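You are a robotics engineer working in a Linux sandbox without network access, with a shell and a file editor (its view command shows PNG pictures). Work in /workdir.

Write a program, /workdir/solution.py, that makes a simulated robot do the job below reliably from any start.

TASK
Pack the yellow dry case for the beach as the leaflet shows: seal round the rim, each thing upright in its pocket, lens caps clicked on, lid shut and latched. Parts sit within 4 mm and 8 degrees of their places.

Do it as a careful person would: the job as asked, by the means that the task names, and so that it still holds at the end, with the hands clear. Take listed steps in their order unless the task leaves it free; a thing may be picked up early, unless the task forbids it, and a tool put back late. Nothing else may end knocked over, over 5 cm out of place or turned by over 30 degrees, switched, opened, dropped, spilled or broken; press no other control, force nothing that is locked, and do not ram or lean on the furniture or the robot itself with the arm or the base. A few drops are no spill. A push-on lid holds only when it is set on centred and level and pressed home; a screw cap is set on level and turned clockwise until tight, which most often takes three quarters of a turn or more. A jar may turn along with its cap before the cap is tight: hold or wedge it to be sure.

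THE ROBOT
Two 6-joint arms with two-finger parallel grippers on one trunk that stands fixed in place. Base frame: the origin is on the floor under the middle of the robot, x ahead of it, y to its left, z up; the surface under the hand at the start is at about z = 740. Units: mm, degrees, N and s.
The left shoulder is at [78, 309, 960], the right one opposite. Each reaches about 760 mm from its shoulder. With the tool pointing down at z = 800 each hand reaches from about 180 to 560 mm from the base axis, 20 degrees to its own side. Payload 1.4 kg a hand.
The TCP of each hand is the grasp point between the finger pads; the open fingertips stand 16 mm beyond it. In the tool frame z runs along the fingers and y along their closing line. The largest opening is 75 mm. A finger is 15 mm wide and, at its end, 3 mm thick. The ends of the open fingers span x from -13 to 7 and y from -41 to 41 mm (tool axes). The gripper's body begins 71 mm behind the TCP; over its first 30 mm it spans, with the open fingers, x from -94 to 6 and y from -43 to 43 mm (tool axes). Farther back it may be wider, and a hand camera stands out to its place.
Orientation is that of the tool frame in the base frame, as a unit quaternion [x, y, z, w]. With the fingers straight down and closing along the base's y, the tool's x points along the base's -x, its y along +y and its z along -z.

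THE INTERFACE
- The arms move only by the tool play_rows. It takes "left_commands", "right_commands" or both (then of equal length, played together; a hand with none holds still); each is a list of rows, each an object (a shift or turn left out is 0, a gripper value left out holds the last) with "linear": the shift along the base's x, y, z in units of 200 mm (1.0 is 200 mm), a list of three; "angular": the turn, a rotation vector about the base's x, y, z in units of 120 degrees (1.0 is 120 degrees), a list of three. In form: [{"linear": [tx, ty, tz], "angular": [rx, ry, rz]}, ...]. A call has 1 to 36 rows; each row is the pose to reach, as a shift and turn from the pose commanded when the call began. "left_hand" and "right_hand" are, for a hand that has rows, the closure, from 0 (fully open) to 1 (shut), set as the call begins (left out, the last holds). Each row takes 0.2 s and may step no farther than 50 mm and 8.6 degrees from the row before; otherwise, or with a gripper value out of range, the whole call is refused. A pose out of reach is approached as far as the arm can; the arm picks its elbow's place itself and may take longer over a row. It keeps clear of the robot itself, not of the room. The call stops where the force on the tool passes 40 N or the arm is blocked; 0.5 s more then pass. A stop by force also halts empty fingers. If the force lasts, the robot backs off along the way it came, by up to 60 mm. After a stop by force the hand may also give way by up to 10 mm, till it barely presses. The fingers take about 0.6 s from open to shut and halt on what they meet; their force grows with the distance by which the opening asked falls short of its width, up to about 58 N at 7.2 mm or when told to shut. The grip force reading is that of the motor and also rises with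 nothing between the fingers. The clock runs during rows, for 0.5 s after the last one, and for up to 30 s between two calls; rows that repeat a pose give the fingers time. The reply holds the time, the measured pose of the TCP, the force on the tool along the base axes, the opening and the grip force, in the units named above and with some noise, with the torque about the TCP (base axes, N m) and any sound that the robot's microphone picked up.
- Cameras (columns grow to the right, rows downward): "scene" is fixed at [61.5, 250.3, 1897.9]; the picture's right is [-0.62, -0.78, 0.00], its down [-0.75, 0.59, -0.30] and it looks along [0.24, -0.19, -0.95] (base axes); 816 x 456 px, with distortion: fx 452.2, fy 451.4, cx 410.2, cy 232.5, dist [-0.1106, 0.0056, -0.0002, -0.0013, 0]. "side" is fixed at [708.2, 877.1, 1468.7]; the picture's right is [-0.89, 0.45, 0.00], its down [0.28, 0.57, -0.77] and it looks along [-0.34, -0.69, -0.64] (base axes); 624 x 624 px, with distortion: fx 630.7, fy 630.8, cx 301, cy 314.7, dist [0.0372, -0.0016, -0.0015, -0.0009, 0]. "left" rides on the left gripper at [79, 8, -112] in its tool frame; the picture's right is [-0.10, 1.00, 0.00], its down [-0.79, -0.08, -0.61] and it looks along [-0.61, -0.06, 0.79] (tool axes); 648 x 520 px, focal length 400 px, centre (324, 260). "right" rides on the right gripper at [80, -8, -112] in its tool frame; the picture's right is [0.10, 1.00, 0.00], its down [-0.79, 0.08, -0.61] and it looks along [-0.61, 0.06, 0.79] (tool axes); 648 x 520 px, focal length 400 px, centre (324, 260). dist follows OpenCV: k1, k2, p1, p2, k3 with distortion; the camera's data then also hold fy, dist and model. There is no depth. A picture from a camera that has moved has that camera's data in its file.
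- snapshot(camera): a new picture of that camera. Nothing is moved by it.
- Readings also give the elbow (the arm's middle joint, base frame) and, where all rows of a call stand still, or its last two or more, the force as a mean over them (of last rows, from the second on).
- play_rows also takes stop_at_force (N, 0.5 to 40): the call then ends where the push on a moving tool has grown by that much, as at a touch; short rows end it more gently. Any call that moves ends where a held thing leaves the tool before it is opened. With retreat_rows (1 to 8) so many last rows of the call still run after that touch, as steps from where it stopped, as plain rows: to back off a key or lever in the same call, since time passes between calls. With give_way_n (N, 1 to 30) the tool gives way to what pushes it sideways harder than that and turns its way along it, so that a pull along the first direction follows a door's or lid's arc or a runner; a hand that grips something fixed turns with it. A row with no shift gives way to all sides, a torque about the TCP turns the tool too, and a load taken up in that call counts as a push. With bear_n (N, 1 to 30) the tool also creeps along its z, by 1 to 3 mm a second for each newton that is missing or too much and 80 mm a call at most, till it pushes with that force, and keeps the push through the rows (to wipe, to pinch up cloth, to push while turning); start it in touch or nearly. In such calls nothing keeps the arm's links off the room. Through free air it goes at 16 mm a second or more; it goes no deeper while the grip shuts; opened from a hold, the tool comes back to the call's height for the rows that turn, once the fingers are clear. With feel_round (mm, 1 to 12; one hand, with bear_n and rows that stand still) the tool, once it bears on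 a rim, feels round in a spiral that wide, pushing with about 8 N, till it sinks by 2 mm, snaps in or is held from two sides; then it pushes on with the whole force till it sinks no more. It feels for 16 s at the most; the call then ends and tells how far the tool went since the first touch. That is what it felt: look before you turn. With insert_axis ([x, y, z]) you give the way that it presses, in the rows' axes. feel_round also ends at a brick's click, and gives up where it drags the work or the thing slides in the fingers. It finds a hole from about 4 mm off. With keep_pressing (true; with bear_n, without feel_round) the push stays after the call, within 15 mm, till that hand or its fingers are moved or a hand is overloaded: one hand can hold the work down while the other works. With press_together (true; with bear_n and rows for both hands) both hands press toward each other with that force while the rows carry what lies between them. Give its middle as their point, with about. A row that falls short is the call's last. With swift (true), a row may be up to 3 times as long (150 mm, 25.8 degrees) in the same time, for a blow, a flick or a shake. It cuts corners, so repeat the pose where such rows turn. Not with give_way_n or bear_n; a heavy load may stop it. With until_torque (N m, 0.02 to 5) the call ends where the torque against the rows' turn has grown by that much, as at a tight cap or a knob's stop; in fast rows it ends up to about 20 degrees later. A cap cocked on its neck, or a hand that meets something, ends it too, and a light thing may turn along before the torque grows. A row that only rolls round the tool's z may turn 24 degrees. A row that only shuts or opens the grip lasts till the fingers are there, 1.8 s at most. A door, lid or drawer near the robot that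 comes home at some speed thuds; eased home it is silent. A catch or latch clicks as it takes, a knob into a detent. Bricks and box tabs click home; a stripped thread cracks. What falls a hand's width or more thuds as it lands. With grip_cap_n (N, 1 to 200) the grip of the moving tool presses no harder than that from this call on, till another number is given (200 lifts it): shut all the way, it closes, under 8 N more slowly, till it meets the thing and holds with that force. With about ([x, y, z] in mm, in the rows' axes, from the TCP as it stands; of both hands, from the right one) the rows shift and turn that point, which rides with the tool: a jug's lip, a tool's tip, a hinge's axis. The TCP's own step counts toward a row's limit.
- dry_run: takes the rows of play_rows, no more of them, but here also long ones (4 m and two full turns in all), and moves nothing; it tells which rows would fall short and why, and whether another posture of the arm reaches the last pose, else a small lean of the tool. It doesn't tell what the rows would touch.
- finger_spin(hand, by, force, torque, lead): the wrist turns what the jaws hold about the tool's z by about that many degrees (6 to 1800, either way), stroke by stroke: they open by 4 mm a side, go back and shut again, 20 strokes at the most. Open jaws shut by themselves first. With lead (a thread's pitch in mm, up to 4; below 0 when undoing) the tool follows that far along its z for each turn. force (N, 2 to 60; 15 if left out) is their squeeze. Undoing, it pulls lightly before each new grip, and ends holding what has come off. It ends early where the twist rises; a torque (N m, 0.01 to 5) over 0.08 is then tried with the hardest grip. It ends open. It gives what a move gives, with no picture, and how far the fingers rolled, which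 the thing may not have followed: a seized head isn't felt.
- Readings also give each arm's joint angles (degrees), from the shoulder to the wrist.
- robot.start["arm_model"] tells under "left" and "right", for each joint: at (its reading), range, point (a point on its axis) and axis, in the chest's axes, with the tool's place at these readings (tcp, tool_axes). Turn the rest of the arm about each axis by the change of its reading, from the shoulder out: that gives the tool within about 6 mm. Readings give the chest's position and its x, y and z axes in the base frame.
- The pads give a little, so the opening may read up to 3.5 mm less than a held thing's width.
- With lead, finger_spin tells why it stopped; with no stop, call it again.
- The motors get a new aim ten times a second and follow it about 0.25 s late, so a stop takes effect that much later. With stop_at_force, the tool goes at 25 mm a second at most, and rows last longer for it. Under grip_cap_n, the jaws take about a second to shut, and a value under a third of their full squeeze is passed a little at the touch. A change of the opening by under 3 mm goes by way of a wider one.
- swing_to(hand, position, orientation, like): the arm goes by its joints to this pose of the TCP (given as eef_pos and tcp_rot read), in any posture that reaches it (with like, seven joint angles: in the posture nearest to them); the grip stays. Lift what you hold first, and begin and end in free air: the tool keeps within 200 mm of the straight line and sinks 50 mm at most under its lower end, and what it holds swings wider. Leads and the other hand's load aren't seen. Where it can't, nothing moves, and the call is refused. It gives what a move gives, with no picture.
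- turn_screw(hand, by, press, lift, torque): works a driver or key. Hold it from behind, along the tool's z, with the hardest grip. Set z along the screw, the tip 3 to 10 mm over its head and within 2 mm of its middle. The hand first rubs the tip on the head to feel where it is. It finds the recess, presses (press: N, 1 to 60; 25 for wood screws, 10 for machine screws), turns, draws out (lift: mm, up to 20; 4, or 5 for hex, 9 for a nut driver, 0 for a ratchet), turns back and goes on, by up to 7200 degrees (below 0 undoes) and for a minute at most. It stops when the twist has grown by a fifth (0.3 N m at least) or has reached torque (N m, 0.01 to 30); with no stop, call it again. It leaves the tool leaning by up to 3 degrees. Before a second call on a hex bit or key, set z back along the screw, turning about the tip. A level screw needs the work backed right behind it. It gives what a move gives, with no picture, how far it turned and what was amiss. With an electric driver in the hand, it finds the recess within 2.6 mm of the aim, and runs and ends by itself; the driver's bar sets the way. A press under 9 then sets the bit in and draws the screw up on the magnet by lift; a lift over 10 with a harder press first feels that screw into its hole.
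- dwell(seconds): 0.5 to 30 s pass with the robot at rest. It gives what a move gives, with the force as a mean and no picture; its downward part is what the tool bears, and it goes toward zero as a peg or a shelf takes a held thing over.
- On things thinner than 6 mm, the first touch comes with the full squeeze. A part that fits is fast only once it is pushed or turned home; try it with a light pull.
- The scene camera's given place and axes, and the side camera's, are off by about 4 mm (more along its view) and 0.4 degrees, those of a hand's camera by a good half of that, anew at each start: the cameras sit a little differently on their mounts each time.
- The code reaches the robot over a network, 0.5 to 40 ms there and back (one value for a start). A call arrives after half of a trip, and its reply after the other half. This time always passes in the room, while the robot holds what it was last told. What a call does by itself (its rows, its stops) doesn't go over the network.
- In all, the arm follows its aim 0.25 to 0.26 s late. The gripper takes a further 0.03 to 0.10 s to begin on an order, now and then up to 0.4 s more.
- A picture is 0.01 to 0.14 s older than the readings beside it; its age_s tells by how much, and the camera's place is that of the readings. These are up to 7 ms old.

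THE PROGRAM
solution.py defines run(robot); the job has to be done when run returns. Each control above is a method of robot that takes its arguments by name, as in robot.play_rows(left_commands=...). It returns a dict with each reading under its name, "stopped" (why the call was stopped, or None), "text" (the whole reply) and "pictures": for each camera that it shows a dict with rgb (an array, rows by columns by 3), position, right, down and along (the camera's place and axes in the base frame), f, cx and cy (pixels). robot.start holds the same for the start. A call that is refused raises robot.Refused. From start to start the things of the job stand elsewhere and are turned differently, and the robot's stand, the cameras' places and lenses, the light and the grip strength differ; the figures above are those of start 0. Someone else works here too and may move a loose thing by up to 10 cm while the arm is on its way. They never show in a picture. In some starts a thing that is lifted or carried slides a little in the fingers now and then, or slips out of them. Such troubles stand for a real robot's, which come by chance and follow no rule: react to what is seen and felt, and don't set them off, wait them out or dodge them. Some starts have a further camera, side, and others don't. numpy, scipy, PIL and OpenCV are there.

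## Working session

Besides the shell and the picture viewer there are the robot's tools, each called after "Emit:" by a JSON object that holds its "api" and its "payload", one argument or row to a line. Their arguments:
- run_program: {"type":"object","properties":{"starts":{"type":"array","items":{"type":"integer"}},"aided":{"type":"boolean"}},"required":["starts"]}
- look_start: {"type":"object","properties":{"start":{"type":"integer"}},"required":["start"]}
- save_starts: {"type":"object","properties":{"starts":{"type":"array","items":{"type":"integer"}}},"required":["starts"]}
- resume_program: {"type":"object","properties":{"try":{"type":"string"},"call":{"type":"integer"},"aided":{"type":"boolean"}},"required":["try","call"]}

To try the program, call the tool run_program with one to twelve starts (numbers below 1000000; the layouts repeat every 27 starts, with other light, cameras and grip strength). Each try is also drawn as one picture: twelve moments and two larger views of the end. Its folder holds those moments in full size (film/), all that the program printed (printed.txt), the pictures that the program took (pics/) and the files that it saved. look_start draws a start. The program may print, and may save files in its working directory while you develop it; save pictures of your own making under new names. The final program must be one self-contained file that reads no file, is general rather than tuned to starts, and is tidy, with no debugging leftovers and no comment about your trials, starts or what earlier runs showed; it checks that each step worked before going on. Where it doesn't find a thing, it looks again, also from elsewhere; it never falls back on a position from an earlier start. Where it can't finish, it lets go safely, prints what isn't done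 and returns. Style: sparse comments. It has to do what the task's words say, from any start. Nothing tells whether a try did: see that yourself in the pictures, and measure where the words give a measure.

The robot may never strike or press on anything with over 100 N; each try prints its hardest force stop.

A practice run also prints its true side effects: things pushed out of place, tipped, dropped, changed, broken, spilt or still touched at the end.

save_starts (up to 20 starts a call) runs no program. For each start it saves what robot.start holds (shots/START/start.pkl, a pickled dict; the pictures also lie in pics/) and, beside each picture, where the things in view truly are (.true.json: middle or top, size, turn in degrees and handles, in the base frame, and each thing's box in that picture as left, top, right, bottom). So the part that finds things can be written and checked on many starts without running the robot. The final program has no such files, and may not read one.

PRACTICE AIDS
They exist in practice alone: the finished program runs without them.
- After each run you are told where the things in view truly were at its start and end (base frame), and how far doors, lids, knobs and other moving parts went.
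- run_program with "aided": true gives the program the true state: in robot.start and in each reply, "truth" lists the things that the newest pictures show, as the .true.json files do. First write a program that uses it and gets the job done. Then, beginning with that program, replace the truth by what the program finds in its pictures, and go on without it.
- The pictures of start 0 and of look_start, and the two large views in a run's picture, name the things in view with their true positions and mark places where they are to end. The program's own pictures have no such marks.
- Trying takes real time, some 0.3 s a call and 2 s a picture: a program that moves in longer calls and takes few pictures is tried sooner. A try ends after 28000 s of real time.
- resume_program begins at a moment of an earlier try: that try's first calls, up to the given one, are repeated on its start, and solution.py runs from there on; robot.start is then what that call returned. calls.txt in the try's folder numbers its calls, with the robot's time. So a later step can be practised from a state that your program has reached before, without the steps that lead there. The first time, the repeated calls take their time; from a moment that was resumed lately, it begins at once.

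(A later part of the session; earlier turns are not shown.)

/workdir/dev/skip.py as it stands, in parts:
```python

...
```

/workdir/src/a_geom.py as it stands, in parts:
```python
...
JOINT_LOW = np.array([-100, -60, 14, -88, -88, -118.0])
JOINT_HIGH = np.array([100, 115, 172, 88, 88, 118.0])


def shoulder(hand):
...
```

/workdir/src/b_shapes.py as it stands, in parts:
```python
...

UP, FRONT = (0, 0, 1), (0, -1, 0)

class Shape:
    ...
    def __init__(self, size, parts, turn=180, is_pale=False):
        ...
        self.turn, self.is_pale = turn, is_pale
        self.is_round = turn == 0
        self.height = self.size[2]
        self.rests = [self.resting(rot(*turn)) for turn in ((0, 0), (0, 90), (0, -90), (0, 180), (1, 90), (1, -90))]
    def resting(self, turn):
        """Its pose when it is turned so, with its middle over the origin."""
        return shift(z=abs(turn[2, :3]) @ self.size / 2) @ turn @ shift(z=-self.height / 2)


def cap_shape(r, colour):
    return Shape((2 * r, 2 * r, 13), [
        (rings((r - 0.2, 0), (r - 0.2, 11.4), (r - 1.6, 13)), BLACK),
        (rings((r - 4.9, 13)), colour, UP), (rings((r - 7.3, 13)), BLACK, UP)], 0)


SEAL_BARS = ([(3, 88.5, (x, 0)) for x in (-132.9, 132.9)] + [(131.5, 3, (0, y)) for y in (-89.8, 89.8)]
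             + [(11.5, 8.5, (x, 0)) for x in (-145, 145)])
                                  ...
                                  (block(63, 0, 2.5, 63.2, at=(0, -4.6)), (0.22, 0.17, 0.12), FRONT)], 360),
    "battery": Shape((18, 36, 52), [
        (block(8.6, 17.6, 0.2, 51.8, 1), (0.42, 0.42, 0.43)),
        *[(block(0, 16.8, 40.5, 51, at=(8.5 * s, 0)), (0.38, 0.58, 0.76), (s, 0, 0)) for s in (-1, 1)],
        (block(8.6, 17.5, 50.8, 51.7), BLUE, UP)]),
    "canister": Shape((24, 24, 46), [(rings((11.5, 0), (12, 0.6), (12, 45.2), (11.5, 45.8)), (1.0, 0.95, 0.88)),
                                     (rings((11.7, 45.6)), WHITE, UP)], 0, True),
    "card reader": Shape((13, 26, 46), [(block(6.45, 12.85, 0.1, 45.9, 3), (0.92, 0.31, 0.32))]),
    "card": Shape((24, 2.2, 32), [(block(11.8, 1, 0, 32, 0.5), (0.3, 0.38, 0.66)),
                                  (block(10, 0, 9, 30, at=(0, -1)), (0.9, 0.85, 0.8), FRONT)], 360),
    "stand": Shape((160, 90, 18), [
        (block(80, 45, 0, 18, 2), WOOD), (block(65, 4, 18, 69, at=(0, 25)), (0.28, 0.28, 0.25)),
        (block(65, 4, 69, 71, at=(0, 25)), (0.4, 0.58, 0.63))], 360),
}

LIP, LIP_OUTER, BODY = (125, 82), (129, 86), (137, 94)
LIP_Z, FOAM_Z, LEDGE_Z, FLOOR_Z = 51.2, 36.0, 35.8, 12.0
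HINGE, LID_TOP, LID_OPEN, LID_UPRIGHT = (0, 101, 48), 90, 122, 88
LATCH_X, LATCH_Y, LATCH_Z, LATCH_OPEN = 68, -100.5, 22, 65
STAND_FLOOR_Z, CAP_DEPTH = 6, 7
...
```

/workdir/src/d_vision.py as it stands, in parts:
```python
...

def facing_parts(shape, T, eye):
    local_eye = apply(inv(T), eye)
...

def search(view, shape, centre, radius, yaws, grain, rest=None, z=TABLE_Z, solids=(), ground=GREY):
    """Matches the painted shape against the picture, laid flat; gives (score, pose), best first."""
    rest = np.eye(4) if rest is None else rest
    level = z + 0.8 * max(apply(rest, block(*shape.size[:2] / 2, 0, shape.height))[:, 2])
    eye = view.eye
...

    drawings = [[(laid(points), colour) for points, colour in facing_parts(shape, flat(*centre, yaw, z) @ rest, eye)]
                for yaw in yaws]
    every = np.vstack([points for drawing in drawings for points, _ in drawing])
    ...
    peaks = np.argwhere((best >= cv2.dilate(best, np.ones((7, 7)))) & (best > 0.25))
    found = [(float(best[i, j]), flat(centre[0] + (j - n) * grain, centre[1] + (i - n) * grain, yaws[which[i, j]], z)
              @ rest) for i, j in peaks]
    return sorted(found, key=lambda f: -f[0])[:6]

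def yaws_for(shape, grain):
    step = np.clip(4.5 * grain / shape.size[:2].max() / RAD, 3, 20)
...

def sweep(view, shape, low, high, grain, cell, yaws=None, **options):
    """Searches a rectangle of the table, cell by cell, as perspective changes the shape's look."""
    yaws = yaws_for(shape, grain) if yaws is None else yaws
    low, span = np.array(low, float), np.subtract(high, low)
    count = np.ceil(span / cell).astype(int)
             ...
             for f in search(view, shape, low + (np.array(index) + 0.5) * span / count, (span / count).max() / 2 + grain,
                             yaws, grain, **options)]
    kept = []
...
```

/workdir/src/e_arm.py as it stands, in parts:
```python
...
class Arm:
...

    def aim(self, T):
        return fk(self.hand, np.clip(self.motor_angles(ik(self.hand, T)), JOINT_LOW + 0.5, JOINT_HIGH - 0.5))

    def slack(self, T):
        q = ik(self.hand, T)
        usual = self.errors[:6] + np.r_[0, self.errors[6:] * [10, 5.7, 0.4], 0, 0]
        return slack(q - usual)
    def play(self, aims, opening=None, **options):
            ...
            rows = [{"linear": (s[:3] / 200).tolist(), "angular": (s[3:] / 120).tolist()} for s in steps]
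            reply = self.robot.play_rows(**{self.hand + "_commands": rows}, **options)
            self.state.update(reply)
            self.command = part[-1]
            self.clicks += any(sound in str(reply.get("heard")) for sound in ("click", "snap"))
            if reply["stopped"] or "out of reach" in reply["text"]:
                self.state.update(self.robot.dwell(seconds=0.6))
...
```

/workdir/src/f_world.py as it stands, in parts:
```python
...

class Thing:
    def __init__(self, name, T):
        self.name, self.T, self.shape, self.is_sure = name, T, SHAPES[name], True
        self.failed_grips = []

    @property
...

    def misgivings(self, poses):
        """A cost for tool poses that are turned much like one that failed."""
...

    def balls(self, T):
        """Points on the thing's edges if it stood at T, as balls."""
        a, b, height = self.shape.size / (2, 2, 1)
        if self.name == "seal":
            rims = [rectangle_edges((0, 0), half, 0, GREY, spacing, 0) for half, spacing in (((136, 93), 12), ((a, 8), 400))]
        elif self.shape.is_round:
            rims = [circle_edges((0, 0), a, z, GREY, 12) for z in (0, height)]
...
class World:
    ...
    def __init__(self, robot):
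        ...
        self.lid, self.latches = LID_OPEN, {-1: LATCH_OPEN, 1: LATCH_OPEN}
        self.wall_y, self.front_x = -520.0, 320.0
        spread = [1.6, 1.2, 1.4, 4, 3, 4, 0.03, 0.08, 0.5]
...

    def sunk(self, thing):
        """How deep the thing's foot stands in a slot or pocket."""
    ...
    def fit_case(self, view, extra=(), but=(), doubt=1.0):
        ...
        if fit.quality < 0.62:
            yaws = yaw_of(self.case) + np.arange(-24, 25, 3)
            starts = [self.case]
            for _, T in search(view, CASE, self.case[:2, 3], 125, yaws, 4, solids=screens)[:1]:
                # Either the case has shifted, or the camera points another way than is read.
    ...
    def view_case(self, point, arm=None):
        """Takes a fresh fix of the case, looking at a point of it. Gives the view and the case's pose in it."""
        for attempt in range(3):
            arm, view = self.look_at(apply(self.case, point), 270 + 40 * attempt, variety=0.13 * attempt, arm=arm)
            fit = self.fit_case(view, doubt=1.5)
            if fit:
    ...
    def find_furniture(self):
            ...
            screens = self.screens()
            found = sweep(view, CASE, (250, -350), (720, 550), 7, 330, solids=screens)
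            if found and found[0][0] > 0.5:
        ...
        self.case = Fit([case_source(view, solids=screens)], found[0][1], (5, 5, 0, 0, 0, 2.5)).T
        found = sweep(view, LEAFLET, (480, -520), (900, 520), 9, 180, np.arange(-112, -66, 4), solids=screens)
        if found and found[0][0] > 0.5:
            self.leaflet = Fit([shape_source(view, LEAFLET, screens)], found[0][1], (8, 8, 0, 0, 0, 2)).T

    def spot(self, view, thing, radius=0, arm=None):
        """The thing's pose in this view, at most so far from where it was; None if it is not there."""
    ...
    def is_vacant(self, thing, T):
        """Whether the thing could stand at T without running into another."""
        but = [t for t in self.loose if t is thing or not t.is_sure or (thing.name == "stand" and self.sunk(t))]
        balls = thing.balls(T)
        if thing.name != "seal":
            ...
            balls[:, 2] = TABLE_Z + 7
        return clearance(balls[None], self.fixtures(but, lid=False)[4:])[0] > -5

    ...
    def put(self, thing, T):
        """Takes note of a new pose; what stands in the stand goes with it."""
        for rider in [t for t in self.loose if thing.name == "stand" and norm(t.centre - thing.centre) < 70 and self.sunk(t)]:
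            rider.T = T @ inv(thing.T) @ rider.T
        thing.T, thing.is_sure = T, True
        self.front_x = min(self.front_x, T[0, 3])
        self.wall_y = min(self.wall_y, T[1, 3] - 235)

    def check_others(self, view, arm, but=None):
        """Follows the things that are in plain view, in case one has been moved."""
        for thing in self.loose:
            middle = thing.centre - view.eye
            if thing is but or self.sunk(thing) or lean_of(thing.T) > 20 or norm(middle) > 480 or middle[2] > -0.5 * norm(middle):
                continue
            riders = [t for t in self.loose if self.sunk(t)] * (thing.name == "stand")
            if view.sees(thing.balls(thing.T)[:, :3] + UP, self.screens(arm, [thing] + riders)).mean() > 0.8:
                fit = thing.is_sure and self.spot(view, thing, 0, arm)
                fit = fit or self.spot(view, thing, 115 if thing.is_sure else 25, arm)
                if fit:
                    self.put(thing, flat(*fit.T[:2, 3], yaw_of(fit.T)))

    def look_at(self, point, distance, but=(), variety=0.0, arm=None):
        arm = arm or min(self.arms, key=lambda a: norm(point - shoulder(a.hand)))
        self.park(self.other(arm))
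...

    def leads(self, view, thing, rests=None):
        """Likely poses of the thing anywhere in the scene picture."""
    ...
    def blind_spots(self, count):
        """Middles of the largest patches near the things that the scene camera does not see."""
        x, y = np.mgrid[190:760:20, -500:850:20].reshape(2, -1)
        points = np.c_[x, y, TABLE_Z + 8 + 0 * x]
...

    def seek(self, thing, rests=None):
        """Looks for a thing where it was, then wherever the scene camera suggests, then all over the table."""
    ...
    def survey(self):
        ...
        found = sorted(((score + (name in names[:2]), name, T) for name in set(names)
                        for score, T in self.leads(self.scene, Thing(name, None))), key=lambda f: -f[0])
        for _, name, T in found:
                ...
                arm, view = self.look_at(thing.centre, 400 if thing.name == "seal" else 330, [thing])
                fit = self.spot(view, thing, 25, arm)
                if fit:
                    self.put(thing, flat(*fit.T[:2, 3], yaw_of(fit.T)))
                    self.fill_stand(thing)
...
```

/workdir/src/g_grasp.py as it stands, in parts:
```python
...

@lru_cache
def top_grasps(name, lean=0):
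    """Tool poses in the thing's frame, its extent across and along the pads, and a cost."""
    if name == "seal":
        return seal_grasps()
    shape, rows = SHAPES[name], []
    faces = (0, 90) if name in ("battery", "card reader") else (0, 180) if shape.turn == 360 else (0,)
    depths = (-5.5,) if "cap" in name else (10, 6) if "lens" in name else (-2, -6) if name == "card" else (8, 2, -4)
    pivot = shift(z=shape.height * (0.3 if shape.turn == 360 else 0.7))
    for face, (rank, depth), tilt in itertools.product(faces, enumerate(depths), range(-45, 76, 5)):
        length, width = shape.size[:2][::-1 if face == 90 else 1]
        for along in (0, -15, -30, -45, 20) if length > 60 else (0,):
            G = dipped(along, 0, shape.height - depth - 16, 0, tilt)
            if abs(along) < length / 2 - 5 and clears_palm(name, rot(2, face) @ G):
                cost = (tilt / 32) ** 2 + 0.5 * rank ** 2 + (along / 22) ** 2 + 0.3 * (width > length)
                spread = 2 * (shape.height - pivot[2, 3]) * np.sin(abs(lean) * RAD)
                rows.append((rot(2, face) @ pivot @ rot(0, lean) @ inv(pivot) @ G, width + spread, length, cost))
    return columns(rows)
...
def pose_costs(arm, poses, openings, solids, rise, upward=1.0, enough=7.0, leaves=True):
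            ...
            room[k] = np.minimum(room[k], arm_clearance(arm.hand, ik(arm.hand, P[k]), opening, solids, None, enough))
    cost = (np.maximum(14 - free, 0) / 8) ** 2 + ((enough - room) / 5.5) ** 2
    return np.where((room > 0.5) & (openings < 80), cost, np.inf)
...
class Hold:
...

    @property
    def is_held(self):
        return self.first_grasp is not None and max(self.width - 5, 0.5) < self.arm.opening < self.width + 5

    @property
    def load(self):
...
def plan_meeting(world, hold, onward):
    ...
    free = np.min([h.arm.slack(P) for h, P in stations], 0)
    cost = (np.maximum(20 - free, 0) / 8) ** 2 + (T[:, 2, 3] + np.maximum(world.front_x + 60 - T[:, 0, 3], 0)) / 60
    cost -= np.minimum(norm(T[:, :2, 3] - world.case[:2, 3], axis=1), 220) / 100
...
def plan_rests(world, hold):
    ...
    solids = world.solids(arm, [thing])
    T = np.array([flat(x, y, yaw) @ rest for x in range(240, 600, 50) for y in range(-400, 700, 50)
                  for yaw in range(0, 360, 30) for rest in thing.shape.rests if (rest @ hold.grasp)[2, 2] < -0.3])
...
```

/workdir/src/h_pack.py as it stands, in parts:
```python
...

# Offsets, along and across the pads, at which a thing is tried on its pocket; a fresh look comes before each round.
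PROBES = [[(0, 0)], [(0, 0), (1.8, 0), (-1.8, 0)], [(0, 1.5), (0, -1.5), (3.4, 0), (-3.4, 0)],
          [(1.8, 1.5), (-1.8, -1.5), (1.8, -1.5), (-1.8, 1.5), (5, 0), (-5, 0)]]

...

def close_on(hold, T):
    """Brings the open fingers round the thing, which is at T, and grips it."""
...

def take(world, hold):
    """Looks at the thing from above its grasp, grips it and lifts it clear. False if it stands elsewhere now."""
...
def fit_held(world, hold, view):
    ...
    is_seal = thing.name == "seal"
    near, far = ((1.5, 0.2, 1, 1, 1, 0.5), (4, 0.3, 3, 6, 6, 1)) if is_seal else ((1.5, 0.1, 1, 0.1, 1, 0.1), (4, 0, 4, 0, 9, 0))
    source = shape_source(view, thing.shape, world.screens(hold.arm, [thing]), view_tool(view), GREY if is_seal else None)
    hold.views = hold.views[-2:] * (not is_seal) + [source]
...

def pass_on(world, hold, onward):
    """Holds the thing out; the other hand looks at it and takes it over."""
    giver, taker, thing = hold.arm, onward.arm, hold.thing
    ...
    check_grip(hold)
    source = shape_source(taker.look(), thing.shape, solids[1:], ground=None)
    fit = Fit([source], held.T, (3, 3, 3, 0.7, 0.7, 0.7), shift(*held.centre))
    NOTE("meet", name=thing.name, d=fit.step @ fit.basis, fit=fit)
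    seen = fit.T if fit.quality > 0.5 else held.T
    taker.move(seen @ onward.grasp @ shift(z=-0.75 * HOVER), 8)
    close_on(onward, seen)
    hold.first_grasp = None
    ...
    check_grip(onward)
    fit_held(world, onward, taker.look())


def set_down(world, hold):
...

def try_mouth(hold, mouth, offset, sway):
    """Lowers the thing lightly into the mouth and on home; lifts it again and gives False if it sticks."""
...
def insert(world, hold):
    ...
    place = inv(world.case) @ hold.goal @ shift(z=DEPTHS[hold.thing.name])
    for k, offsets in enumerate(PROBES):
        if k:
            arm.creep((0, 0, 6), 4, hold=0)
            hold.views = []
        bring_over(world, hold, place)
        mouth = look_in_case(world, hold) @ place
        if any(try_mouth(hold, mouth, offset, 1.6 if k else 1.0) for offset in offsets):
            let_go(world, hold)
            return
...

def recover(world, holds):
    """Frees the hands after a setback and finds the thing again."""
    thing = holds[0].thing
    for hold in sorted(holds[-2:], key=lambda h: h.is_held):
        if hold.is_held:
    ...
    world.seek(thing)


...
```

View /workdir/pics/m.png

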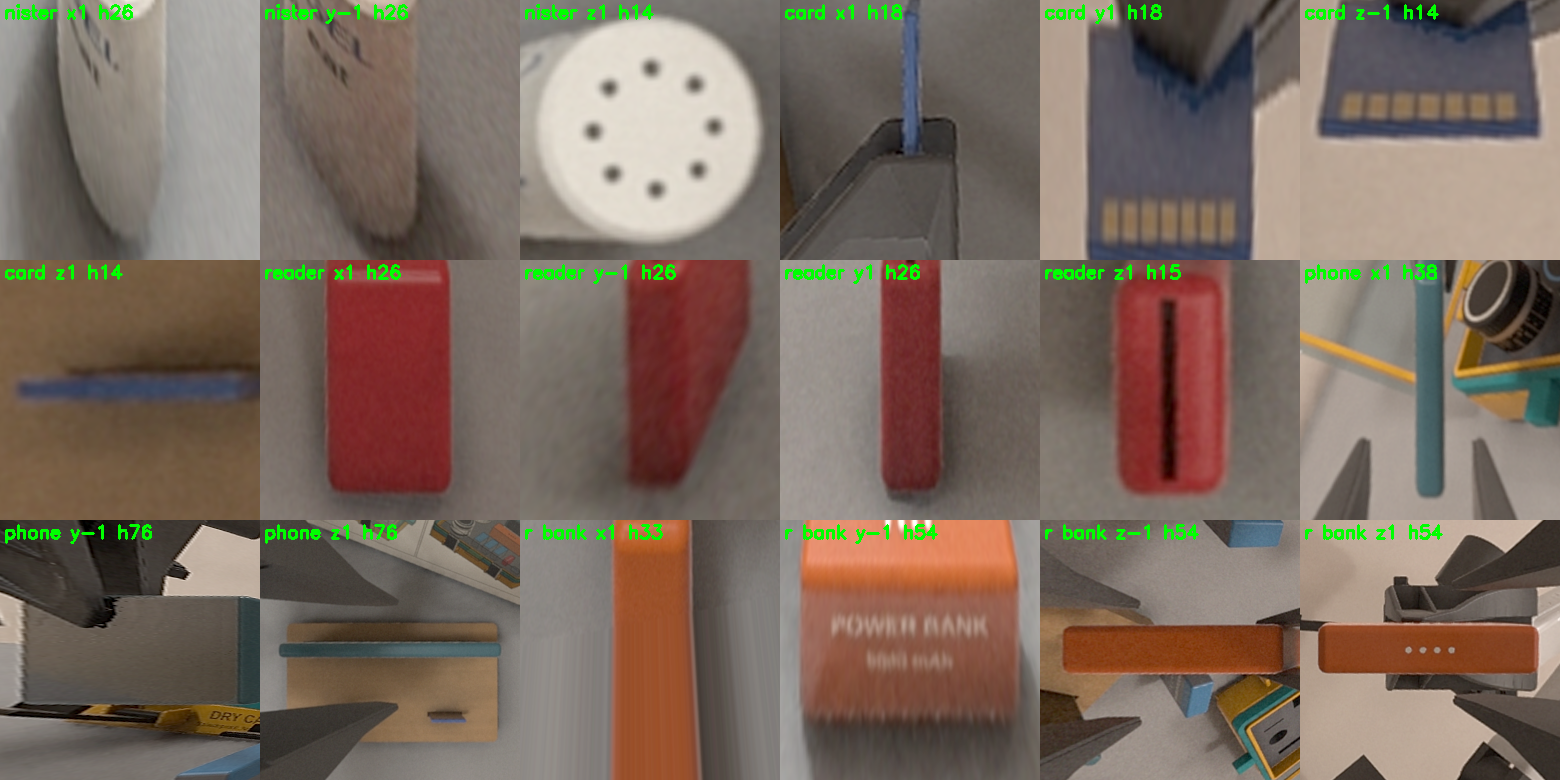

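```bash
cd /workdir && rm -rf src_v2 && cp -r src src_v2 && cat > /tmp/e.py <<'EOF'
from ed import *
# shapes
sub('''        return shift(z=abs(turn[2, :3]) @ self.size / 2) @ turn @ shift(z=-self.height / 2)
''','''        return shift(z=abs(turn[2, :3]) @ self.size / 2) @ turn @ shift(z=-self.height / 2)

    def tumbles(self, step):
        """Its poses when it is tipped over by multiples of the step, without those that look alike."""
        angles = range(0, 1 if self.is_large else 360 if self.turn == 360 else 181, step)
        return [self.resting(rot(axis, angle)) for axis in (0, 1) for angle in angles
                if not axis or (angle % 180 and not self.is_round)]
''')
sub('''        self.is_round = turn == 0
''','''        self.is_round, self.is_large = turn == 0, size[0] > 150
''')
sub('UP, FRONT = (0, 0, 1), (0, -1, 0)','UP, FRONT, BACK = (0, 0, 1), (0, -1, 0), (0, 1, 0)')
sub('''SEAL_BARS = (''','''def battery_shape():
    body, colour = block(9, 17.8, 0, 52, 2), (0.4, 0.66, 0.9)
    top = body[body[:, 2] > 51.1]
    bands = [(np.vstack([block(0, 17.2, 40.5, 50, at=(9 * s, 0)), top[top[:, 0] * s > 0]]), colour, (s, 0, 0))
             for s in (-1, 1)]
    return Shape((18, 36, 52), [(body, (0.42, 0.42, 0.43)), *bands, (top, colour, UP)])


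SEAL_BARS = (''')
sub('''    "battery": Shape((18, 36, 52), [
        (block(8.6, 17.6, 0.2, 51.8, 1), (0.42, 0.42, 0.43)),
        *[(block(0, 16.8, 40.5, 51, at=(8.5 * s, 0)), (0.38, 0.58, 0.76), (s, 0, 0)) for s in (-1, 1)],
        (block(8.6, 17.5, 50.8, 51.7), BLUE, UP)]),
''','''    "battery": battery_shape(),
''')
sub('''    "card": Shape((24, 2.2, 32), [(block(11.8, 1, 0, 32, 0.5), (0.3, 0.38, 0.66)),
''','''    "card": Shape((24, 2.2, 32), [(block(11.8, 1.1, 0, 32.2, 0.5), (0.3, 0.38, 0.66)),
                                  (block(9.8, 0, 2.2, 8, at=(0, 1)), (0.8, 0.65, 0.45), BACK),
''')
sub('''        (block(65, 4, 69, 71, at=(0, 25)), (0.4, 0.58, 0.63))], 360),
}
''','''        (block(65, 4, 69, 71, at=(0, 25)), (0.4, 0.58, 0.63))], 360),
}
EMPTY_STAND = Shape((160, 90, 18), [SHAPES["stand"].parts[0], (block(67, 5.6, 18, 18, at=(0, 25)), (0.45, 0.32, 0.2))], 360)

# Half sides of the patch that has marks on the top of these things and none underneath.
TOP_MARKS = {"power bank": (15, 5), "canister": (7.2, 7.2), "card reader": (3.4, 8)}
''')
# search
sub('''def search(view, shape, centre, radius, yaws, grain, rest=None, z=TABLE_Z, solids=(), ground=GREY):
    """Matches the painted shape against the picture, laid flat; gives (score, pose), best first."""
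    rest = np.eye(4) if rest is None else rest
    level = z + 0.8 * max(apply(rest, block(*shape.size[:2] / 2, 0, shape.height))[:, 2])''','''def search(view, shape, centre, radius, turns, grain, solids=(), z=TABLE_Z, ground=GREY):
    """Matches the painted shape against the picture, laid flat; gives (score, pose), best first."""
    level = z + 0.8 * abs(turns[0][2, :3]) @ shape.size''')
sub('''facing_parts(shape, flat(*centre, yaw, z) @ rest, eye)]
                for yaw in yaws]''','''facing_parts(shape, shift(*centre, z) @ turn, eye)]
                for turn in turns]''')
sub('''    found = [(float(best[i, j]), flat(centre[0] + (j - n) * grain, centre[1] + (i - n) * grain, yaws[which[i, j]], z)
              @ rest) for i, j in peaks]''','''    found = [(float(best[i, j]), shift(centre[0] + (j - n) * grain, centre[1] + (i - n) * grain, z) @ turns[which[i, j]])
             for i, j in peaks]''')
redef('def yaws_for','''
def turns_for(shape, grain, rest=np.eye(4)):
    step = np.clip(4.5 * grain / shape.size.max() / RAD, 3, 20)
    turn = shape.turn if abs(rest[2, 2]) > 0.99 else 360
    return rot(2, np.linspace(0, turn, int(turn / step) + 1, endpoint=False)) @ rest
''')
sub('''def sweep(view, shape, low, high, grain, cell, yaws=None, **options):''','''def sweep(view, shape, low, high, cell, turns, grain, solids):''')
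sub('''    yaws = yaws_for(shape, grain) if yaws is None else yaws
''','')
sub('''                             yaws, grain, **options)]''','''                             turns, grain, solids)]''')
sub('''            yaws = yaw_of(self.case) + np.arange(-24, 25, 3)
''','''            turns = rot(2, yaw_of(self.case) + np.arange(-24, 25, 3))
''')
sub('125, yaws, 4, solids=screens)','125, turns, 4, screens)')
sub('sweep(view, CASE, (250, -350), (720, 550), 7, 330, solids=screens)','sweep(view, CASE, (250, -350), (720, 550), 330, turns_for(CASE, 7), 7, screens)')
sub('sweep(view, LEAFLET, (480, -520), (900, 520), 9, 180, np.arange(-112, -66, 4), solids=screens)','sweep(view, LEAFLET, (480, -520), (900, 520), 180, rot(2, np.arange(-112, -66, 4)), 9, screens)')
sub('''(8, 8, 0, 0, 0, 2)).T
''','''(8, 8, 0, 0, 0, 2)).T
        self.front_x = table_front(view, screens + self.case_solids())
''')
sub('''def facing_parts(''','''def table_front(view, solids):
    """The x at which the floor's colour gives way to the table's grey."""
    x, y = np.mgrid[150:480:5, -420:760:10]
    points = np.dstack([x, y, TABLE_Z + 0 * x]).reshape(-1, 3)
    tones = View.sample(cv2.blur(view.tones, (3, 3)), view.project(points))
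    is_grey = (abs(tones[:, 1] + tones[:, 2] * -1) < 0.16 * (1 + tones[:, 0])) & (abs(tones[:, 0]) < 0.45)
    votes = np.where(is_grey, 1, -1) * view.sees(points, solids)
    return x[np.cumsum(votes.reshape(x.shape).sum(1)).argmin(), 0]


def facing_parts(''')
sub('tones[:, 1] + tones[:, 2] * -1','tones[:, 1] - tones[:, 2]')
sub('world.front_x + 60 - T[:, 0, 3]','world.front_x + 100 - T[:, 0, 3]')
sub('for x in range(240, 600, 50) for y in range(-400, 700, 50)','for x in range(world.front_x + 80, 620, 50) for y in range(-400, 600, 50)')
sub('self.wall_y, self.front_x = -520.0, 320.0','self.wall_y, self.front_x = -520.0, 150')
# things
sub('''class Thing:
    def __init__(self, name, T):
        self.name, self.T, self.shape, self.is_sure = name, T, SHAPES[name], True
        self.failed_grips = []
''','''@lru_cache
def rim_points(name):
    a, b, height = SHAPES[name].size / (2, 2, 1)
    if name == "seal":
        rims = [rectangle_edges((0, 0), half, 0, GREY, spacing, 0) for half, spacing in (((136, 93), 12), ((a, 8), 400))]
    elif SHAPES[name].is_round:
        rims = [circle_edges((0, 0), a, z, GREY, 12) for z in (0, height)]
    else:
        rims = [rectangle_edges((0, 0), (a, b), z, GREY, min(12, 2 * a), 0) for z in (0, height)]
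    return np.vstack(rims)[:, :3]


class Thing:
    def __init__(self, name, T):
        self.name, self.T, self.shape = name, T, SHAPES[name]
        self.is_sure, self.may_be_upended, self.failed_grips = True, False, []
''')
sub('''    def misgivings(self, poses):''','''    @property
    def foot(self):
        return np.r_[self.centre[:2], self.balls(self.T)[:, 2].min()]

    def misgivings(self, poses):''')
redef('    def balls(self','''
    def balls(self, T):
        """Points on the thing's edges if it stood at T, as balls."""
        points = apply(T, rim_points(self.name))
        return np.c_[points, np.zeros(len(points))]
''')
redef('    def sunk(self','''
    def shelves(self):
        """The bodies of the case and the stand, each with the height and colour of its top."""
        stands = [(thing.solids()[0], TABLE_Z + thing.shape.height, WOOD) for thing in self.loose if thing.name == "stand"]
        return [(tray_solids(self.case)[0], TABLE_Z + FOAM_Z, FOAM)] + stands

    def surface(self, point):
        """Height and colour of what is under a point."""
        below = np.r_[point[:2], TABLE_Z + 9]
        return next((top for body, *top in self.shelves() if body.distance(below) < 0), (TABLE_Z, GREY))

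    def sunk(self, thing):
        """How deep the thing's foot stands in a slot or pocket."""
        return 0 if thing.shape.is_large else max(self.surface(thing.centre)[0] - max(thing.foot[2], TABLE_Z), 0)

    def riders(self, stand):
        return [t for t in self.loose if stand.name == "stand" and t is not stand and self.surface(t.centre)[1] == WOOD]

    def bedded(self, name, T):
        """The pose laid flat on what is under it; None if that is more than a small change."""
        thing, up = Thing(name, T), T[2, :3]
        up = up * ((1, 1, 0) if thing.shape.is_round and abs(up[2]) < 0.7 else abs(up) == abs(up).max())
        thing.T = shift(*thing.centre) @ exp6(np.r_[0, 0, 0, np.cross(T[:3, :3] @ up, UP) / RAD]) @ shift(*-thing.centre) @ T
        B = shift(z=(TABLE_Z if thing.shape.is_large else self.surface(thing.centre)[0]) - thing.foot[2]) @ thing.T
        return B if abs(thing.balls(B) - thing.balls(T)).max() < 5 else None
''')
redef('    def spot(self','''
    def screens_near(self, thing, radius, arm):
        but = [thing] + [rider for rider in self.riders(thing) if rider.name == "phone"]
        screens = [s for s in self.screens(arm, but) if s.distance(thing.centre) < radius + 330]
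        return screens if self.sunk(thing) > 4 else [s for s in screens if s.distance(thing.foot) > 4]

    def fit_thing(self, view, thing, T, screens, spread, pivot):
        """Edge fit by the thing's colours; where shade or clutter spoil that, by any edges, which counts for less."""
        ground = GREY if thing.shape.is_large else self.surface(Thing(thing.name, T).centre)[1]
        fit = Fit([shape_source(view, thing.shape, screens, ground=ground)], T, spread, pivot)
        if fit.quality > 0.6:
            return fit
        plain = Fit([shape_source(view, thing.shape, screens, ground=None)], T, spread, pivot)
        plain.quality -= 0.15
        return max(fit, plain, key=lambda f: f.quality)

    def spot(self, view, thing, radius=0, arm=None, least=1.22):
        """The thing's pose in this view: as it was or, given a radius, upright on the table. None if it is not there."""
        shape, screens, sunk = thing.shape, self.screens_near(thing, radius, arm), self.sunk(thing) > 4
        grain = max(shape.size.max() / 90, norm(thing.centre - view.eye) / 170)
        bedded = self.bedded(thing.name, thing.T)
        if radius:
            found = search(view, shape, thing.foot[:2], radius, turns_for(shape, grain), grain, screens)
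            found = [f for f in found if f[0] > 0.42 and self.is_vacant(thing, f[1])]
        else:
            was = Thing(thing.name, thing.T if bedded is None else bedded)
            ground = GREY if shape.is_large else self.surface(was.centre)[1]
            found = search(view, shape, was.foot[:2], 10, [shift(*-was.foot) @ was.T], grain, screens, was.foot[2], ground)
            found = [f for f in found[:2] if f[0] > 0.42]
            if not any(score > 0.6 for score, _ in found):
                found.append((0.55, was.T))

        def refined(T):
            tilts = (0.3, 0.3) if radius or bedded is not None else (5, 0.3) if sunk else (3, 3)
            spin = 0 if shape.is_round and abs(T[2, 2]) > 0.9 else 250 / shape.size.max()
            level = shift(*Thing(thing.name, T).foot) @ rot(2, yaw_of(T))
            return self.fit_thing(view, thing, T, screens, (2, 2, 1.2, *tilts, spin), level)

        fits = [(score + fit.quality, fit) for score, T in found[:3] for fit in [refined(T)]]
        merit, fit = max(fits, key=lambda f: f[0], default=(0, None))
        NOTE("spot", name=thing.name, radius=radius, merit=round(merit, 2), fit=fit)
        return fit.T if merit > least and fit.quality > 0.45 else None

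    def guesses(self, view, thing, radius, screens):
        """Scores and poses for a thing that may lie any way up on the table, the stand or the case."""
        shape, point = thing.shape, thing.centre
        grain = min(max(shape.size.max() / 32, norm(point - view.eye) / 220), 4)
        areas = [(point, radius, screens, TABLE_Z, GREY)]
        for body, z, ground in self.shelves():
            if body.distance(point) < radius:
                above = [s for s in screens if s.distance(body.T[:3, 3]) > -8.5]
                areas.append((body.T[:3, 3], body.half.max(), above, z, ground))
        found = [(score + 0.06 * (abs(rest[2, :3]).max() > 0.99), T, above)
                 for centre, reach, above, z, ground in areas for rest in shape.tumbles(30)
                 for score, T in search(view, shape, centre[:2], reach, turns_for(shape, grain, rest), grain, above, z, ground)
                 if T[0, 3] > self.front_x and self.surface(Thing(thing.name, T).centre)[0] == z]
        return sorted(found, key=lambda f: -f[0])[:10]

    def spot_fallen(self, view, thing, radius, arm, hints=()):
        """The pose of a thing that may lie anyhow, tested and ranged by a second view; None if it is not there."""
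        def refined(seen, T, screens, spread):
            centre = Thing(thing.name, T).centre
            ray = centre - view.eye
            pivot = shift(*centre) @ rot(2, np.arctan2(ray[1], ray[0]) / RAD) @ rot(1, np.arccos(ray[2] / norm(ray)) / RAD)
            return self.fit_thing(seen, thing, T, screens, np.r_[spread, np.full(3, min(400 / thing.shape.size[0], 6))], pivot)

        around = [s for s in self.screens(arm, [thing]) if s.distance(thing.centre) < radius + 330]
        guesses = self.guesses(view, thing, radius, around) + [(0.7, T, around) for T in hints]
        fits = [(score + fit.quality * min(fit.count / 30, 1), fit, screens)
                for score, T, screens in guesses for fit in [refined(view, T, screens, (2, 2, 4))]]
        fits = [f for f in sorted(fits, key=lambda f: -f[0])[:5] if f[0] > 1.1]
        NOTE("guess", name=thing.name, scores=np.array([100 * g[0] for g in guesses]), merits=np.array([100 * f[0] for f in fits]), fit=fits and fits[0][1])
        if not fits:
            return None
        second = self.look_at(Thing(thing.name, fits[0][1].T).centre, 250, [thing], [view], arm)[1]
        fits = [(merit + fit.quality, fit) for merit, first, screens in fits
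                for fit in [refined(second, first.T, screens, (2.5, 2.5, 10))]]
        merit, fit = max(fits, key=lambda f: f[0])
        bedded = self.bedded(thing.name, fit.T)
        NOTE("fallen", name=thing.name, merits=np.array([100 * f[0] for f in fits]), at=Thing(thing.name, fit.T).centre, up=fit.T[2, :3], bedded=bedded is not None, fit=fit)
        return None if fit.quality < 0.5 or merit < 1.8 else fit.T if bedded is None else bedded
''')
sub('''        but = [t for t in self.loose if t is thing or not t.is_sure or (thing.name == "stand" and self.sunk(t))]
''','''        but = [t for t in self.loose if t is thing or not t.is_sure] + self.riders(thing)
''')
sub('''        return clearance(balls[None], self.fixtures(but, lid=False)[4:])[0] > -5''','''        return T[0, 3] > self.front_x and clearance(balls[None], self.fixtures(but, lid=False)[4:])[0] > -5''')
sub('''        for rider in [t for t in self.loose if thing.name == "stand" and norm(t.centre - thing.centre) < 70 and self.sunk(t)]:''','''        for rider in self.riders(thing):''')
sub('''        self.front_x = min(self.front_x, T[0, 3])
''','')
redef('    def check_others','''
    def check_others(self, view, arm, but=None):
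        """Follows the things that stand in plain view, in case one has been moved."""
        for thing in self.loose:
            ray = thing.centre - view.eye
            stands = thing.foot[2] < TABLE_Z + 4 and lean_of(thing.T) < 20 and not self.sunk(thing)
            if thing is but or not stands or norm(ray) > 480 or ray[2] > -0.5 * norm(ray):
                continue
            if view.sees(thing.balls(thing.T)[:, :3] + UP, self.screens(arm, [thing] + self.riders(thing))).mean() > 0.8:
                for radius in (0, 115) if thing.is_sure else (25,):
                    T = self.spot(view, thing, radius, arm)
                    if T is not None:
                        self.put(thing, flat(*T[:2, 3], yaw_of(T)))
                        break
''')
redef('    def look_at','''
    def look_at(self, point, distance, but=(), earlier=(), arm=None):
        """A picture of the point, from another side than the earlier ones."""
        arm = arm or min(self.arms, key=lambda a: norm(point - shoulder(a.hand)))
        self.park(self.other(arm))
        poses = self.vantages(arm, point, (distance, distance + 50), but=but)
        apart = np.full(len(poses), 0.6 * distance)
        for view in earlier:
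            apart = np.minimum(apart, norm((poses @ arm.mount)[:, :2, 3] - view.eye[:2], axis=1))
        arm.travel(poses[apart.argmax()], self.solids(arm), 75)
        return arm, arm.look()
''')
sub('''        for attempt in range(3):
            arm, view = self.look_at(apply(self.case, point), 270 + 40 * attempt, variety=0.13 * attempt, arm=arm)
''','''        views = []
        for distance in (270, 310, 350):
            arm, view = self.look_at(apply(self.case, point), distance, (), views, arm)
            views.append(view)
''')
redef('    def leads','''
    def leads(self, view, thing, rests):
        """Likely poses of the thing anywhere on the table in the scene picture."""
        shape, grain = thing.shape, 5 if thing.shape.is_large else 3.2
        screens = self.screens(but=[t for t in self.loose if t is thing or not t.is_sure] + self.riders(thing))
        found = [f for rest in rests
                 for f in sweep(view, shape, (170, -560), (860, 920), 370, turns_for(shape, grain, rest), grain, screens)[:10]]
        return [f for f in sorted(found, key=lambda f: -f[0]) if self.is_vacant(thing, f[1])]
''')
sub('''        x, y = np.mgrid[190:760:20, -500:850:20].reshape(2, -1)''','''        x, y = np.mgrid[self.front_x + 20:760:20, -500:850:20].reshape(2, -1)''')
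redef('    def seek(self','''
    def seek(self, thing, hints=()):
        """Looks for a thing where it was, then wherever the scene camera suggests, then all over the table."""
        last, rests, views = thing.T, thing.shape.tumbles(90), []
        riders = [(rider, inv(last) @ rider.T) for rider in self.riders(thing)]
        self.loose = [t for t in self.loose if t not in dict(riders)]

        def places():
            if last is not None:
                yield from ((last, 125), (last, 125))
            yield from ((T, 90) for score, T in self.leads(self.view_scene(), thing, rests)[:4] if score > 0.55)
            yield from ((T, 130) for T in [self.case] + self.blind_spots(3))
            yield from ((T, 90) for _, T in self.leads(self.view_scene(-1), thing, rests)[:3])
            yield from ((flat(x, y), 130) for x in range(self.front_x + 90, 760, 190) for y in range(-420, 800, 200))

        for thing.T, radius in places():
            with suppress(Setback):
                arm, view = self.look_at(thing.centre, 400 if thing.name == "seal" else 290, [thing], views)
                views.append(view)
                T = self.spot(view, thing, radius, arm, 1.22 if last is None or thing.name == "stand" else 1.6)
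                if T is None and last is not None and thing.name != "stand":
                    T = self.spot_fallen(view, thing, radius, arm, hints)
                if T is not None:
                    self.put(thing, T)
                    thing.may_be_upended |= lean_of(T) > 40
                    for rider, seat in riders:
                        rider.T = T @ seat
                        self.loose.append(rider)
                    self.check_others(view, arm, thing)
                    return
        raise Setback("the %s is not to be found" % thing.name)
''')
sub('self.leads(self.scene, Thing(name, None))','self.leads(self.scene, Thing(name, None), [np.eye(4)])')
sub('''                fit = self.spot(view, thing, 25, arm)
                if fit:
                    self.put(thing, flat(*fit.T[:2, 3], yaw_of(fit.T)))''','''                T = self.spot(view, thing, 25, arm)
                if T is not None:
                    self.put(thing, flat(*T[:2, 3], yaw_of(T)))''')
# arm
redef('    def aim(self','''
    def aim(self, T):
        q = self.motor_angles(ik(self.hand, T))
        q += max(STRAIGHTEST_ELBOW - q[2], 0) * np.array([0, -0.5, 1, -0.5, 0, 0])
        return fk(self.hand, np.clip(q, JOINT_LOW + 0.5, JOINT_HIGH - 0.5))
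''')
sub('''JOINT_HIGH = np.array([100, 115, 172, 88, 88, 118.0])
''','''JOINT_HIGH = np.array([100, 115, 172, 88, 88, 118.0])
STRAIGHTEST_ELBOW = 22
''')
sub('''    cost = (np.maximum(14 - free, 0) / 8) ** 2 + (''','''    cost = (np.maximum(14 - free, 0) / 8) ** 3 + (''')
sub('''            reply = self.robot.play_rows(**{self.hand + "_commands": rows}, **options)
''','''            try:
                reply = self.robot.play_rows(**{self.hand + "_commands": rows}, **options)
            except self.robot.Refused as refusal:
                raise Setback("a move of the %s arm was refused: %s" % (self.hand, refusal)) from None
''')
# take
redef('def close_on','''
def close_on(hold, T, dip=0):
    """Brings the open fingers round the thing, which is at T, and grips it."""
    arm, grip = hold.arm, T @ hold.reach
    if not arm.move(grip, 7):
        arm.settle(grip, 0.8, 2)
    NOTE("at grip", miss=gap(arm.pose, grip))
    if norm(gap(arm.pose, grip)[:3]) > 5:
        raise Setback("the fingers met something at the %s" % hold.thing.name)
    if dip:
        arm.creep((0, 0, -dip), 1.5)
    slid = gap(inv(hold.reach), inv(arm.pose) @ T) * (1, 0, 1, 0, 1, 0)
    arm.grip(0, 5)
    hold.grasp = hold.first_grasp = inv(nudged(inv(hold.grasp), slid))
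    NOTE("gripped", width=arm.opening, slid=slid, force=arm.state[arm.hand + "_grip_force"])
    check_grip(hold)
''')
redef('def take(','''
def find_again(world, thing):
    """Looks for the stand if the thing was in it, and for the thing itself unless the stand has been moved."""
    was, stand = thing.T, world.find("stand")
    if thing in world.riders(stand):
        world.seek(stand)
    if norm(gap(was, thing.T)) < 8:
        world.seek(thing, [was])


def take(world, hold):
    """Looks at the thing from above its grasp, grips it and lifts it clear. False if it stands elsewhere now."""
    arm, thing = hold.arm, hold.thing
    world.park(world.other(arm))
    planned = thing.T
    thing.failed_grips.append(planned @ hold.reach)
    wide = min(hold.opening + 25, 75)
    hover = arm.retreat(planned @ hold.reach, world.solids(arm), hold.opening)
    if arm_clearance(arm.hand, ik(arm.hand, hover), wide, world.solids(arm))[0] < 8:
        wide = hold.opening
    arm.travel(hover, world.solids(arm), wide)
    view = arm.look()
    T = world.spot(view, thing, 0, arm)
    if T is None:
        find_again(world, thing)
        return False
    world.check_others(view, arm, thing)
    world.put(thing, T @ rot(2, yaw_of(inv(T) @ planned) * thing.shape.is_round))
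    grip, others = thing.T @ hold.reach, world.solids(arm, [thing])
    room = arm_clearance(arm.hand, ik(arm.hand, grip), hold.opening, others)[0]
    if norm(gap(planned, thing.T)) > 12 or room < -2.5 or arm.slack(grip) < 1.2:
        NOTE("elsewhere", d=gap(planned, thing.T), room=round(room, 1), slack=round(float(arm.slack(grip)), 1))
        return False
    arm.move(nudged(grip, gap(planned @ hold.reach, hover) * 0.75), 8, hold.opening)
    close_on(hold, thing.T, 4 * (thing.centre[2] - thing.foot[2] < 3))
    thing.failed_grips.pop()
    if thing.name == "phone":
        world.find("stand").shape = EMPTY_STAND
    lifted = shift(z=world.sunk(thing) + 6) @ grip
    arm.move(lifted, 4, hold=0)
    check_grip(hold)
    arm.move(arm.retreat(lifted, others, hold.width, hold.load, 35), 10)
    check_grip(hold)
    fit_held(world, hold, arm.look())
    return True
''')
sub('''    near, far = ((1.5, 0.2, 1, 1, 1, 0.5), (4, 0.3, 3, 6, 6, 1)) if is_seal else ((1.5, 0.1, 1, 0.1, 1, 0.1), (4, 0, 4, 0, 9, 0))
''','''    near, far = (1.5, 0.35, 1.2, 0.5, 1, 0.3), (4, 0.2, 4, 0.3, 9, 0.2)
    if is_seal:
        near, far = (1.5, 0.2, 1, 1, 1, 0.5), (4, 0.3, 3, 6, 6, 1)
''')
sub('''def pass_on(world, hold, onward):
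    """Holds the thing out; the other hand looks at it and takes it over."""''','''def is_upended(view, name, T, screens):
    """Whether the marks show that the thing is the other way up than T has it; None if neither end is in view."""
    a, b = TOP_MARKS[name]
    x, y = np.mgrid[-a:a:0.4, -b:b:0.4]
    for side, z in ((1, SHAPES[name].height), (-1, 0)):
        patch = apply(T, np.dstack([x, y, z + 0 * x]))
        ray = apply(inv(T), view.eye) - (0, 0, z)
        if side * ray[2] > 0.35 * norm(ray) and view.sees(patch.reshape(-1, 3), screens).all():
            image = cv2.GaussianBlur(View.sample(view.image, view.project(patch)).sum(2), (0, 0), 1)
            marks = [cv2.morphologyEx(image, kind, np.ones((11, 11))) for kind in (cv2.MORPH_TOPHAT, cv2.MORPH_BLACKHAT)]
            NOTE("ends", name=name, side=side, marks=round(float(np.max(marks) / np.median(image)), 2))
            return (np.max(marks) > 0.22 * np.median(image)) == (side < 0)
    return None


def pass_on(world, hold, onward):
    """Holds the thing out; the other hand looks at it and takes it over, unless it proves to be upside down."""''')
sub('''    source = shape_source(taker.look(), thing.shape, solids[1:], ground=None)
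    fit = Fit([source], held.T, (3, 3, 3, 0.7, 0.7, 0.7), shift(*held.centre))
''','''    view = taker.look()
    fit = Fit([shape_source(view, thing.shape, solids[1:], ground=None)], held.T, (3.5, 3.5, 5, 0.7, 0.7, 0.7), shift(*held.centre))
''')
sub('''    taker.move(seen @ onward.grasp @ shift(z=-0.75 * HOVER), 8)
''','''    if thing.may_be_upended and thing.name in TOP_MARKS:
        upended = is_upended(view, thing.name, seen, solids[1:])
        thing.may_be_upended = upended is None
        if upended:
            hold.grasp = hold.first_grasp = shift(z=thing.shape.height) @ rot(0, 180) @ hold.grasp
            hold.views = []
            taker.travel(park_pose(taker.hand), solids + held.solids())
            return False
    taker.move(seen @ onward.grasp @ shift(z=-0.75 * HOVER), 8)
''')
sub('''    fit_held(world, onward, taker.look())
''','''    fit_held(world, onward, taker.look())
    return True
''')
sub('''# Offsets, along and across the pads, at which a thing is tried on its pocket; a fresh look comes before each round.
PROBES = [[(0, 0)], [(0, 0), (1.8, 0), (-1.8, 0)], [(0, 1.5), (0, -1.5), (3.4, 0), (-3.4, 0)],
          [(1.8, 1.5), (-1.8, -1.5), (1.8, -1.5), (-1.8, 1.5), (5, 0), (-5, 0)]]''','''# Offsets, along and across the pads, at which a thing is tried on its pocket.
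PROBES = [(0, 0), (-2.2, 0), (2.2, 0), (-1, 1.6), (-1, -1.6), (-5, 0), (5, 0)]''')
redef('def try_mouth','''
def try_mouth(hold, mouth, offset, feels):
    """Lowers the thing into the mouth, or feels round for it, and on home; lifts it again and gives False if it sticks."""
    arm, depth = hold.arm, DEPTHS[hold.thing.name]

    def sunk():
        check_grip(hold)
        return -(inv(mouth) @ hold.pose)[2, 3]

    aside = shift(*apply(rot(2, yaw_of(arm.pose @ rot(2, -90))), (*offset[::-1], 0)))
    arm.settle(aside @ aligned(hold, shift(z=3) @ mouth), 0.4, 3)
    NOTE("over", off=log6(inv(mouth) @ hold.pose), lead=gap(arm.read, arm.command))
    above, clicks = arm.command, arm.clicks
    check_grip(hold)
    if feels:
        arm.play([arm.command] * 3, bear_n=3, feel_round=4, insert_axis=[0, 0, -1])
        arm.command = arm.read
    else:
        arm.sway((0, 0, -9.5), 1.2, 24)
    NOTE("down", feels=feels, off=log6(inv(mouth) @ hold.pose), lead=gap(arm.read, arm.command))
    if "cap" in hold.thing.name:
        if sunk() > 1.5 and press_home(arm, (0, 0, -4), clicks, 14):
            return True
    elif sunk() > 3:
        if sunk() < depth - 4:
            arm.sway((0, 0, -6), 0.8, 10)
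        if sunk() > 7:
            arm.sway((0, 0, sunk() - depth - 3), 0.6, 12)
            NOTE("home", off=log6(inv(mouth) @ hold.pose), lead=gap(arm.read, arm.command))
            if sunk() > depth - 4:
                return True
    arm.play(arm.line(shift(z=3) @ above, 3))
    arm.command = arm.read if feels else arm.command
    arm.sync()
    return False
''')
sub('''    for k, offsets in enumerate(PROBES):''','''    for k, offset in enumerate(PROBES):''')
sub('''try_mouth(hold, mouth, offset, 1.6 if k else 1.0) for offset in offsets''','''try_mouth(hold, mouth, offset, feels) for feels in (False, True)''')
redef('def recover','''
def recover(world, holds):
    """Frees the hands after a setback and finds the thing again."""
    thing = holds[0].thing
    hints = [thing.T] + [hold.goal for hold in holds if hold.goal is not None]
    for hold in sorted(holds[-2:], key=lambda h: h.is_held):
        if hold.is_held:
            with suppress(Setback):
                world.park(world.other(hold.arm))
            hold.arm.move(shift(z=30) @ hold.arm.pose, 5)
            set_down(world, hold)
        if hold.first_grasp is not None:
            thing.T = hold.pose
            thing.T = shift(z=min(world.surface(thing.centre)[0] - thing.foot[2], 0)) @ thing.T
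        back_off(world, hold.arm, hold.opening)
    NOTE("ck", world=world)
    was = thing.T
    world.seek(thing, [T for T in hints + [was] if norm(gap(was, T)[:3]) < 80])
    if thing.name == "phone" and thing.T[:3, 0] @ was[:3, 0] < 0 and lean_of(thing.T) > 40:
        # The phone's two long edges look alike, but in toppling it keeps its heading.
        thing.T = thing.T @ shift(z=thing.shape.height) @ rot(1, 180)
''')
redef('def pack(','''
def carry(world, holds, place):
    """Passes the held thing from hand to hand until one can put it in; the holds are added to the list."""
    for _ in range(7):
        if holds[-1].goal is not None:
            return (lay_seal if place[0] == "seal" else insert)(world, holds[-1])
        chain = plan_passes(world, holds[-1:], plan_gives(world, holds[0].thing, place))
        if not chain:
            break
        holds.append(chain[1])
        if not pass_on(world, *chain[:2]):
            holds.pop()
    raise Setback("the %s cannot change hands" % place[0])


def pack(world, place):
    """Brings one thing to its place and sees that it sits there."""
    for _ in range(12):
        chain = choose_holds(world, place)
        thing, holds = chain[0].thing, chain[:1]
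        NOTE("plan", name=thing.name, hand=chain[0].arm.hand, cost=round(chain[-1].cost, 1), passes=len(chain) - 1, tilt=round(180 - lean_of(chain[0].grasp)))
        try:
            if not take(world, holds[0]):
                continue
            carry(world, holds, place)
        except Setback as trouble:
            NOTE("SETBACK", why=str(trouble))
            recover(world, holds)
            continue
        arm, seat = holds[-1].arm, flat(*place[1:3], yaw_of(inv(world.case) @ holds[-1].goal), place[3])
        is_home = is_seated(world, arm, thing, seat)
        for _ in range(3 * (thing.name == "seal")):
            if not is_home:
                seat_seal(world, thing)
                is_home = is_seated(world, arm, thing, seat)
        if is_home:
            world.loose.remove(thing)
            world.filled.append(place)
            NOTE("ck", world=world)
            return
    raise Setback("the %s does not stay in its place" % place[0])
''')
EOF
python3 - < /tmp/e.py && python3 - <<'EOF'
from mkw import *
for s in range(0,27):
    class R: start=shot(s)
    w0=World(R);w=world(s);p=R.start['pictures']['scene'];v=View(p,camera_pose(p))
    print(s,table_front(v,w0.screens()+w.case_solids()),round(min(t.T[0,3]-min(t.shape.size[:2])/2 for t in w.loose)),end=' | ')
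EOF
```

```text
0 150 180 | 1 295 332 | 2 240 296 | 3 240 276 | 4 250 292 | 5 255 276 | 6 200 212 | 7 245 274 | 8 195 222 | 9 295 366 | 10 250 282 | 11 190 226 | 12 290 318 | 13 195 200 | 14 170 174 | 15 195 246 | 16 295 308 | 17 200 202 | 18 195 202 | 19 160 136 | 20 175 170 | 21 255 306 | 22 190 212 | 23 290 318 | 24 230 285 | 25 240 265 | 26 290 314 | 
```

```bash
cd /workdir && python3 - <<'EOF'
from ed import *
sub('np.mgrid[150:480:5, -420:760:10]','np.mgrid[140:480:5, -420:760:10]')
sub('argmin(), 0]','argmin(), 0] - 15')
sub('"""The x at which the floor\'s colour gives way to the table\'s grey."""','"""An x just short of where the floor\'s colour gives way to the table\'s grey."""')
sub('(170, -560), (860, 920)','(self.front_x, -560), (860, 920)')
sub('world.front_x + 100 - T','world.front_x + 115 - T')
sub('range(world.front_x + 80, 620, 50)','range(world.front_x + 100, 620, 50)')
sub('self.front_x + 20:760:20','self.front_x + 40:760:20')
EOF
python3 - <<'EOF'
from mkw import *
for s in (19,20,14):
    print(s,[(t.name,t.T[:2,3].round()) for t in world(s).loose if t.T[0,3]<215])
EOF
python3 - 1 3 9 10 12 16 19 22 23 26 < feas.py; cat src/*.py dev/rec.py dev/skip.py > solution.py
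```

```text
19 [('canister', array([184.,  70.])), ('battery', array([191.,   1.])), ('wide lens', array([163., 731.]))]
20 [('large cap', array([198., 384.])), ('card reader', array([204., -92.])), ('battery', array([198.,  40.]))]
14 [('macro lens', array([197.,  82.])), ('card reader', array([ 209., -429.])), ('battery', array([214., -94.]))]
1 phone c=17 t=1 skew=8 r5/9 l90/66[ 460 -148  819] r45/9[ 469 -154  869] | batter c=24 t=1 skew=23 r65/18
3 power  c=13 t=3 skew=0 r0/21 l90/21[ 474 -135  847] r180/21[ 454 -185  862] l20/21[454 -28 902] | phone c=9 t=1 skew=0 r50/9 l55/9[ 463 -162  817] | card c=10 t=17 skew=12 l35/2 | card c=14 t=17 skew=16 l40/2
9 power  c=10 t=1 skew=180 l55/21 | phone c=9 t=0 skew=0 l50/9 | card c=18 t=1 skew=4 l60/2 r105/2[ 466 -168  887] l30/2[459 -89 837]
10 LID88 | phone NONE
12 phone c=25 t=1 skew=20 r40/9 l30/9[ 478 -183  834] | card c=10 t=0 skew=12 r35/2 | card c=9 t=0 skew=12 r20/2
16 phone c=20 t=1 skew=16 r35/9 l55/9[ 463 -162  817]
19 power  c=13 t=3 skew=180 r0/21 l90/21[485  12 841] r180/21[ 373 -107  859] l15/21[454 -28 902]
22 power  c=9 t=2 skew=180 r0/21 l90/58[ 380 -148  824] r40/21[ 381 -152  822]
23 phone c=18 t=1 skew=8 r30/9 l50/9[ 463 -162  817]
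26 LID88 | power  c=7 t=0 skew=180 r65/21 | LID120 | phone c=15 t=0 skew=20 r25/9 | card c=6 t=0 skew=8 r20/2
```

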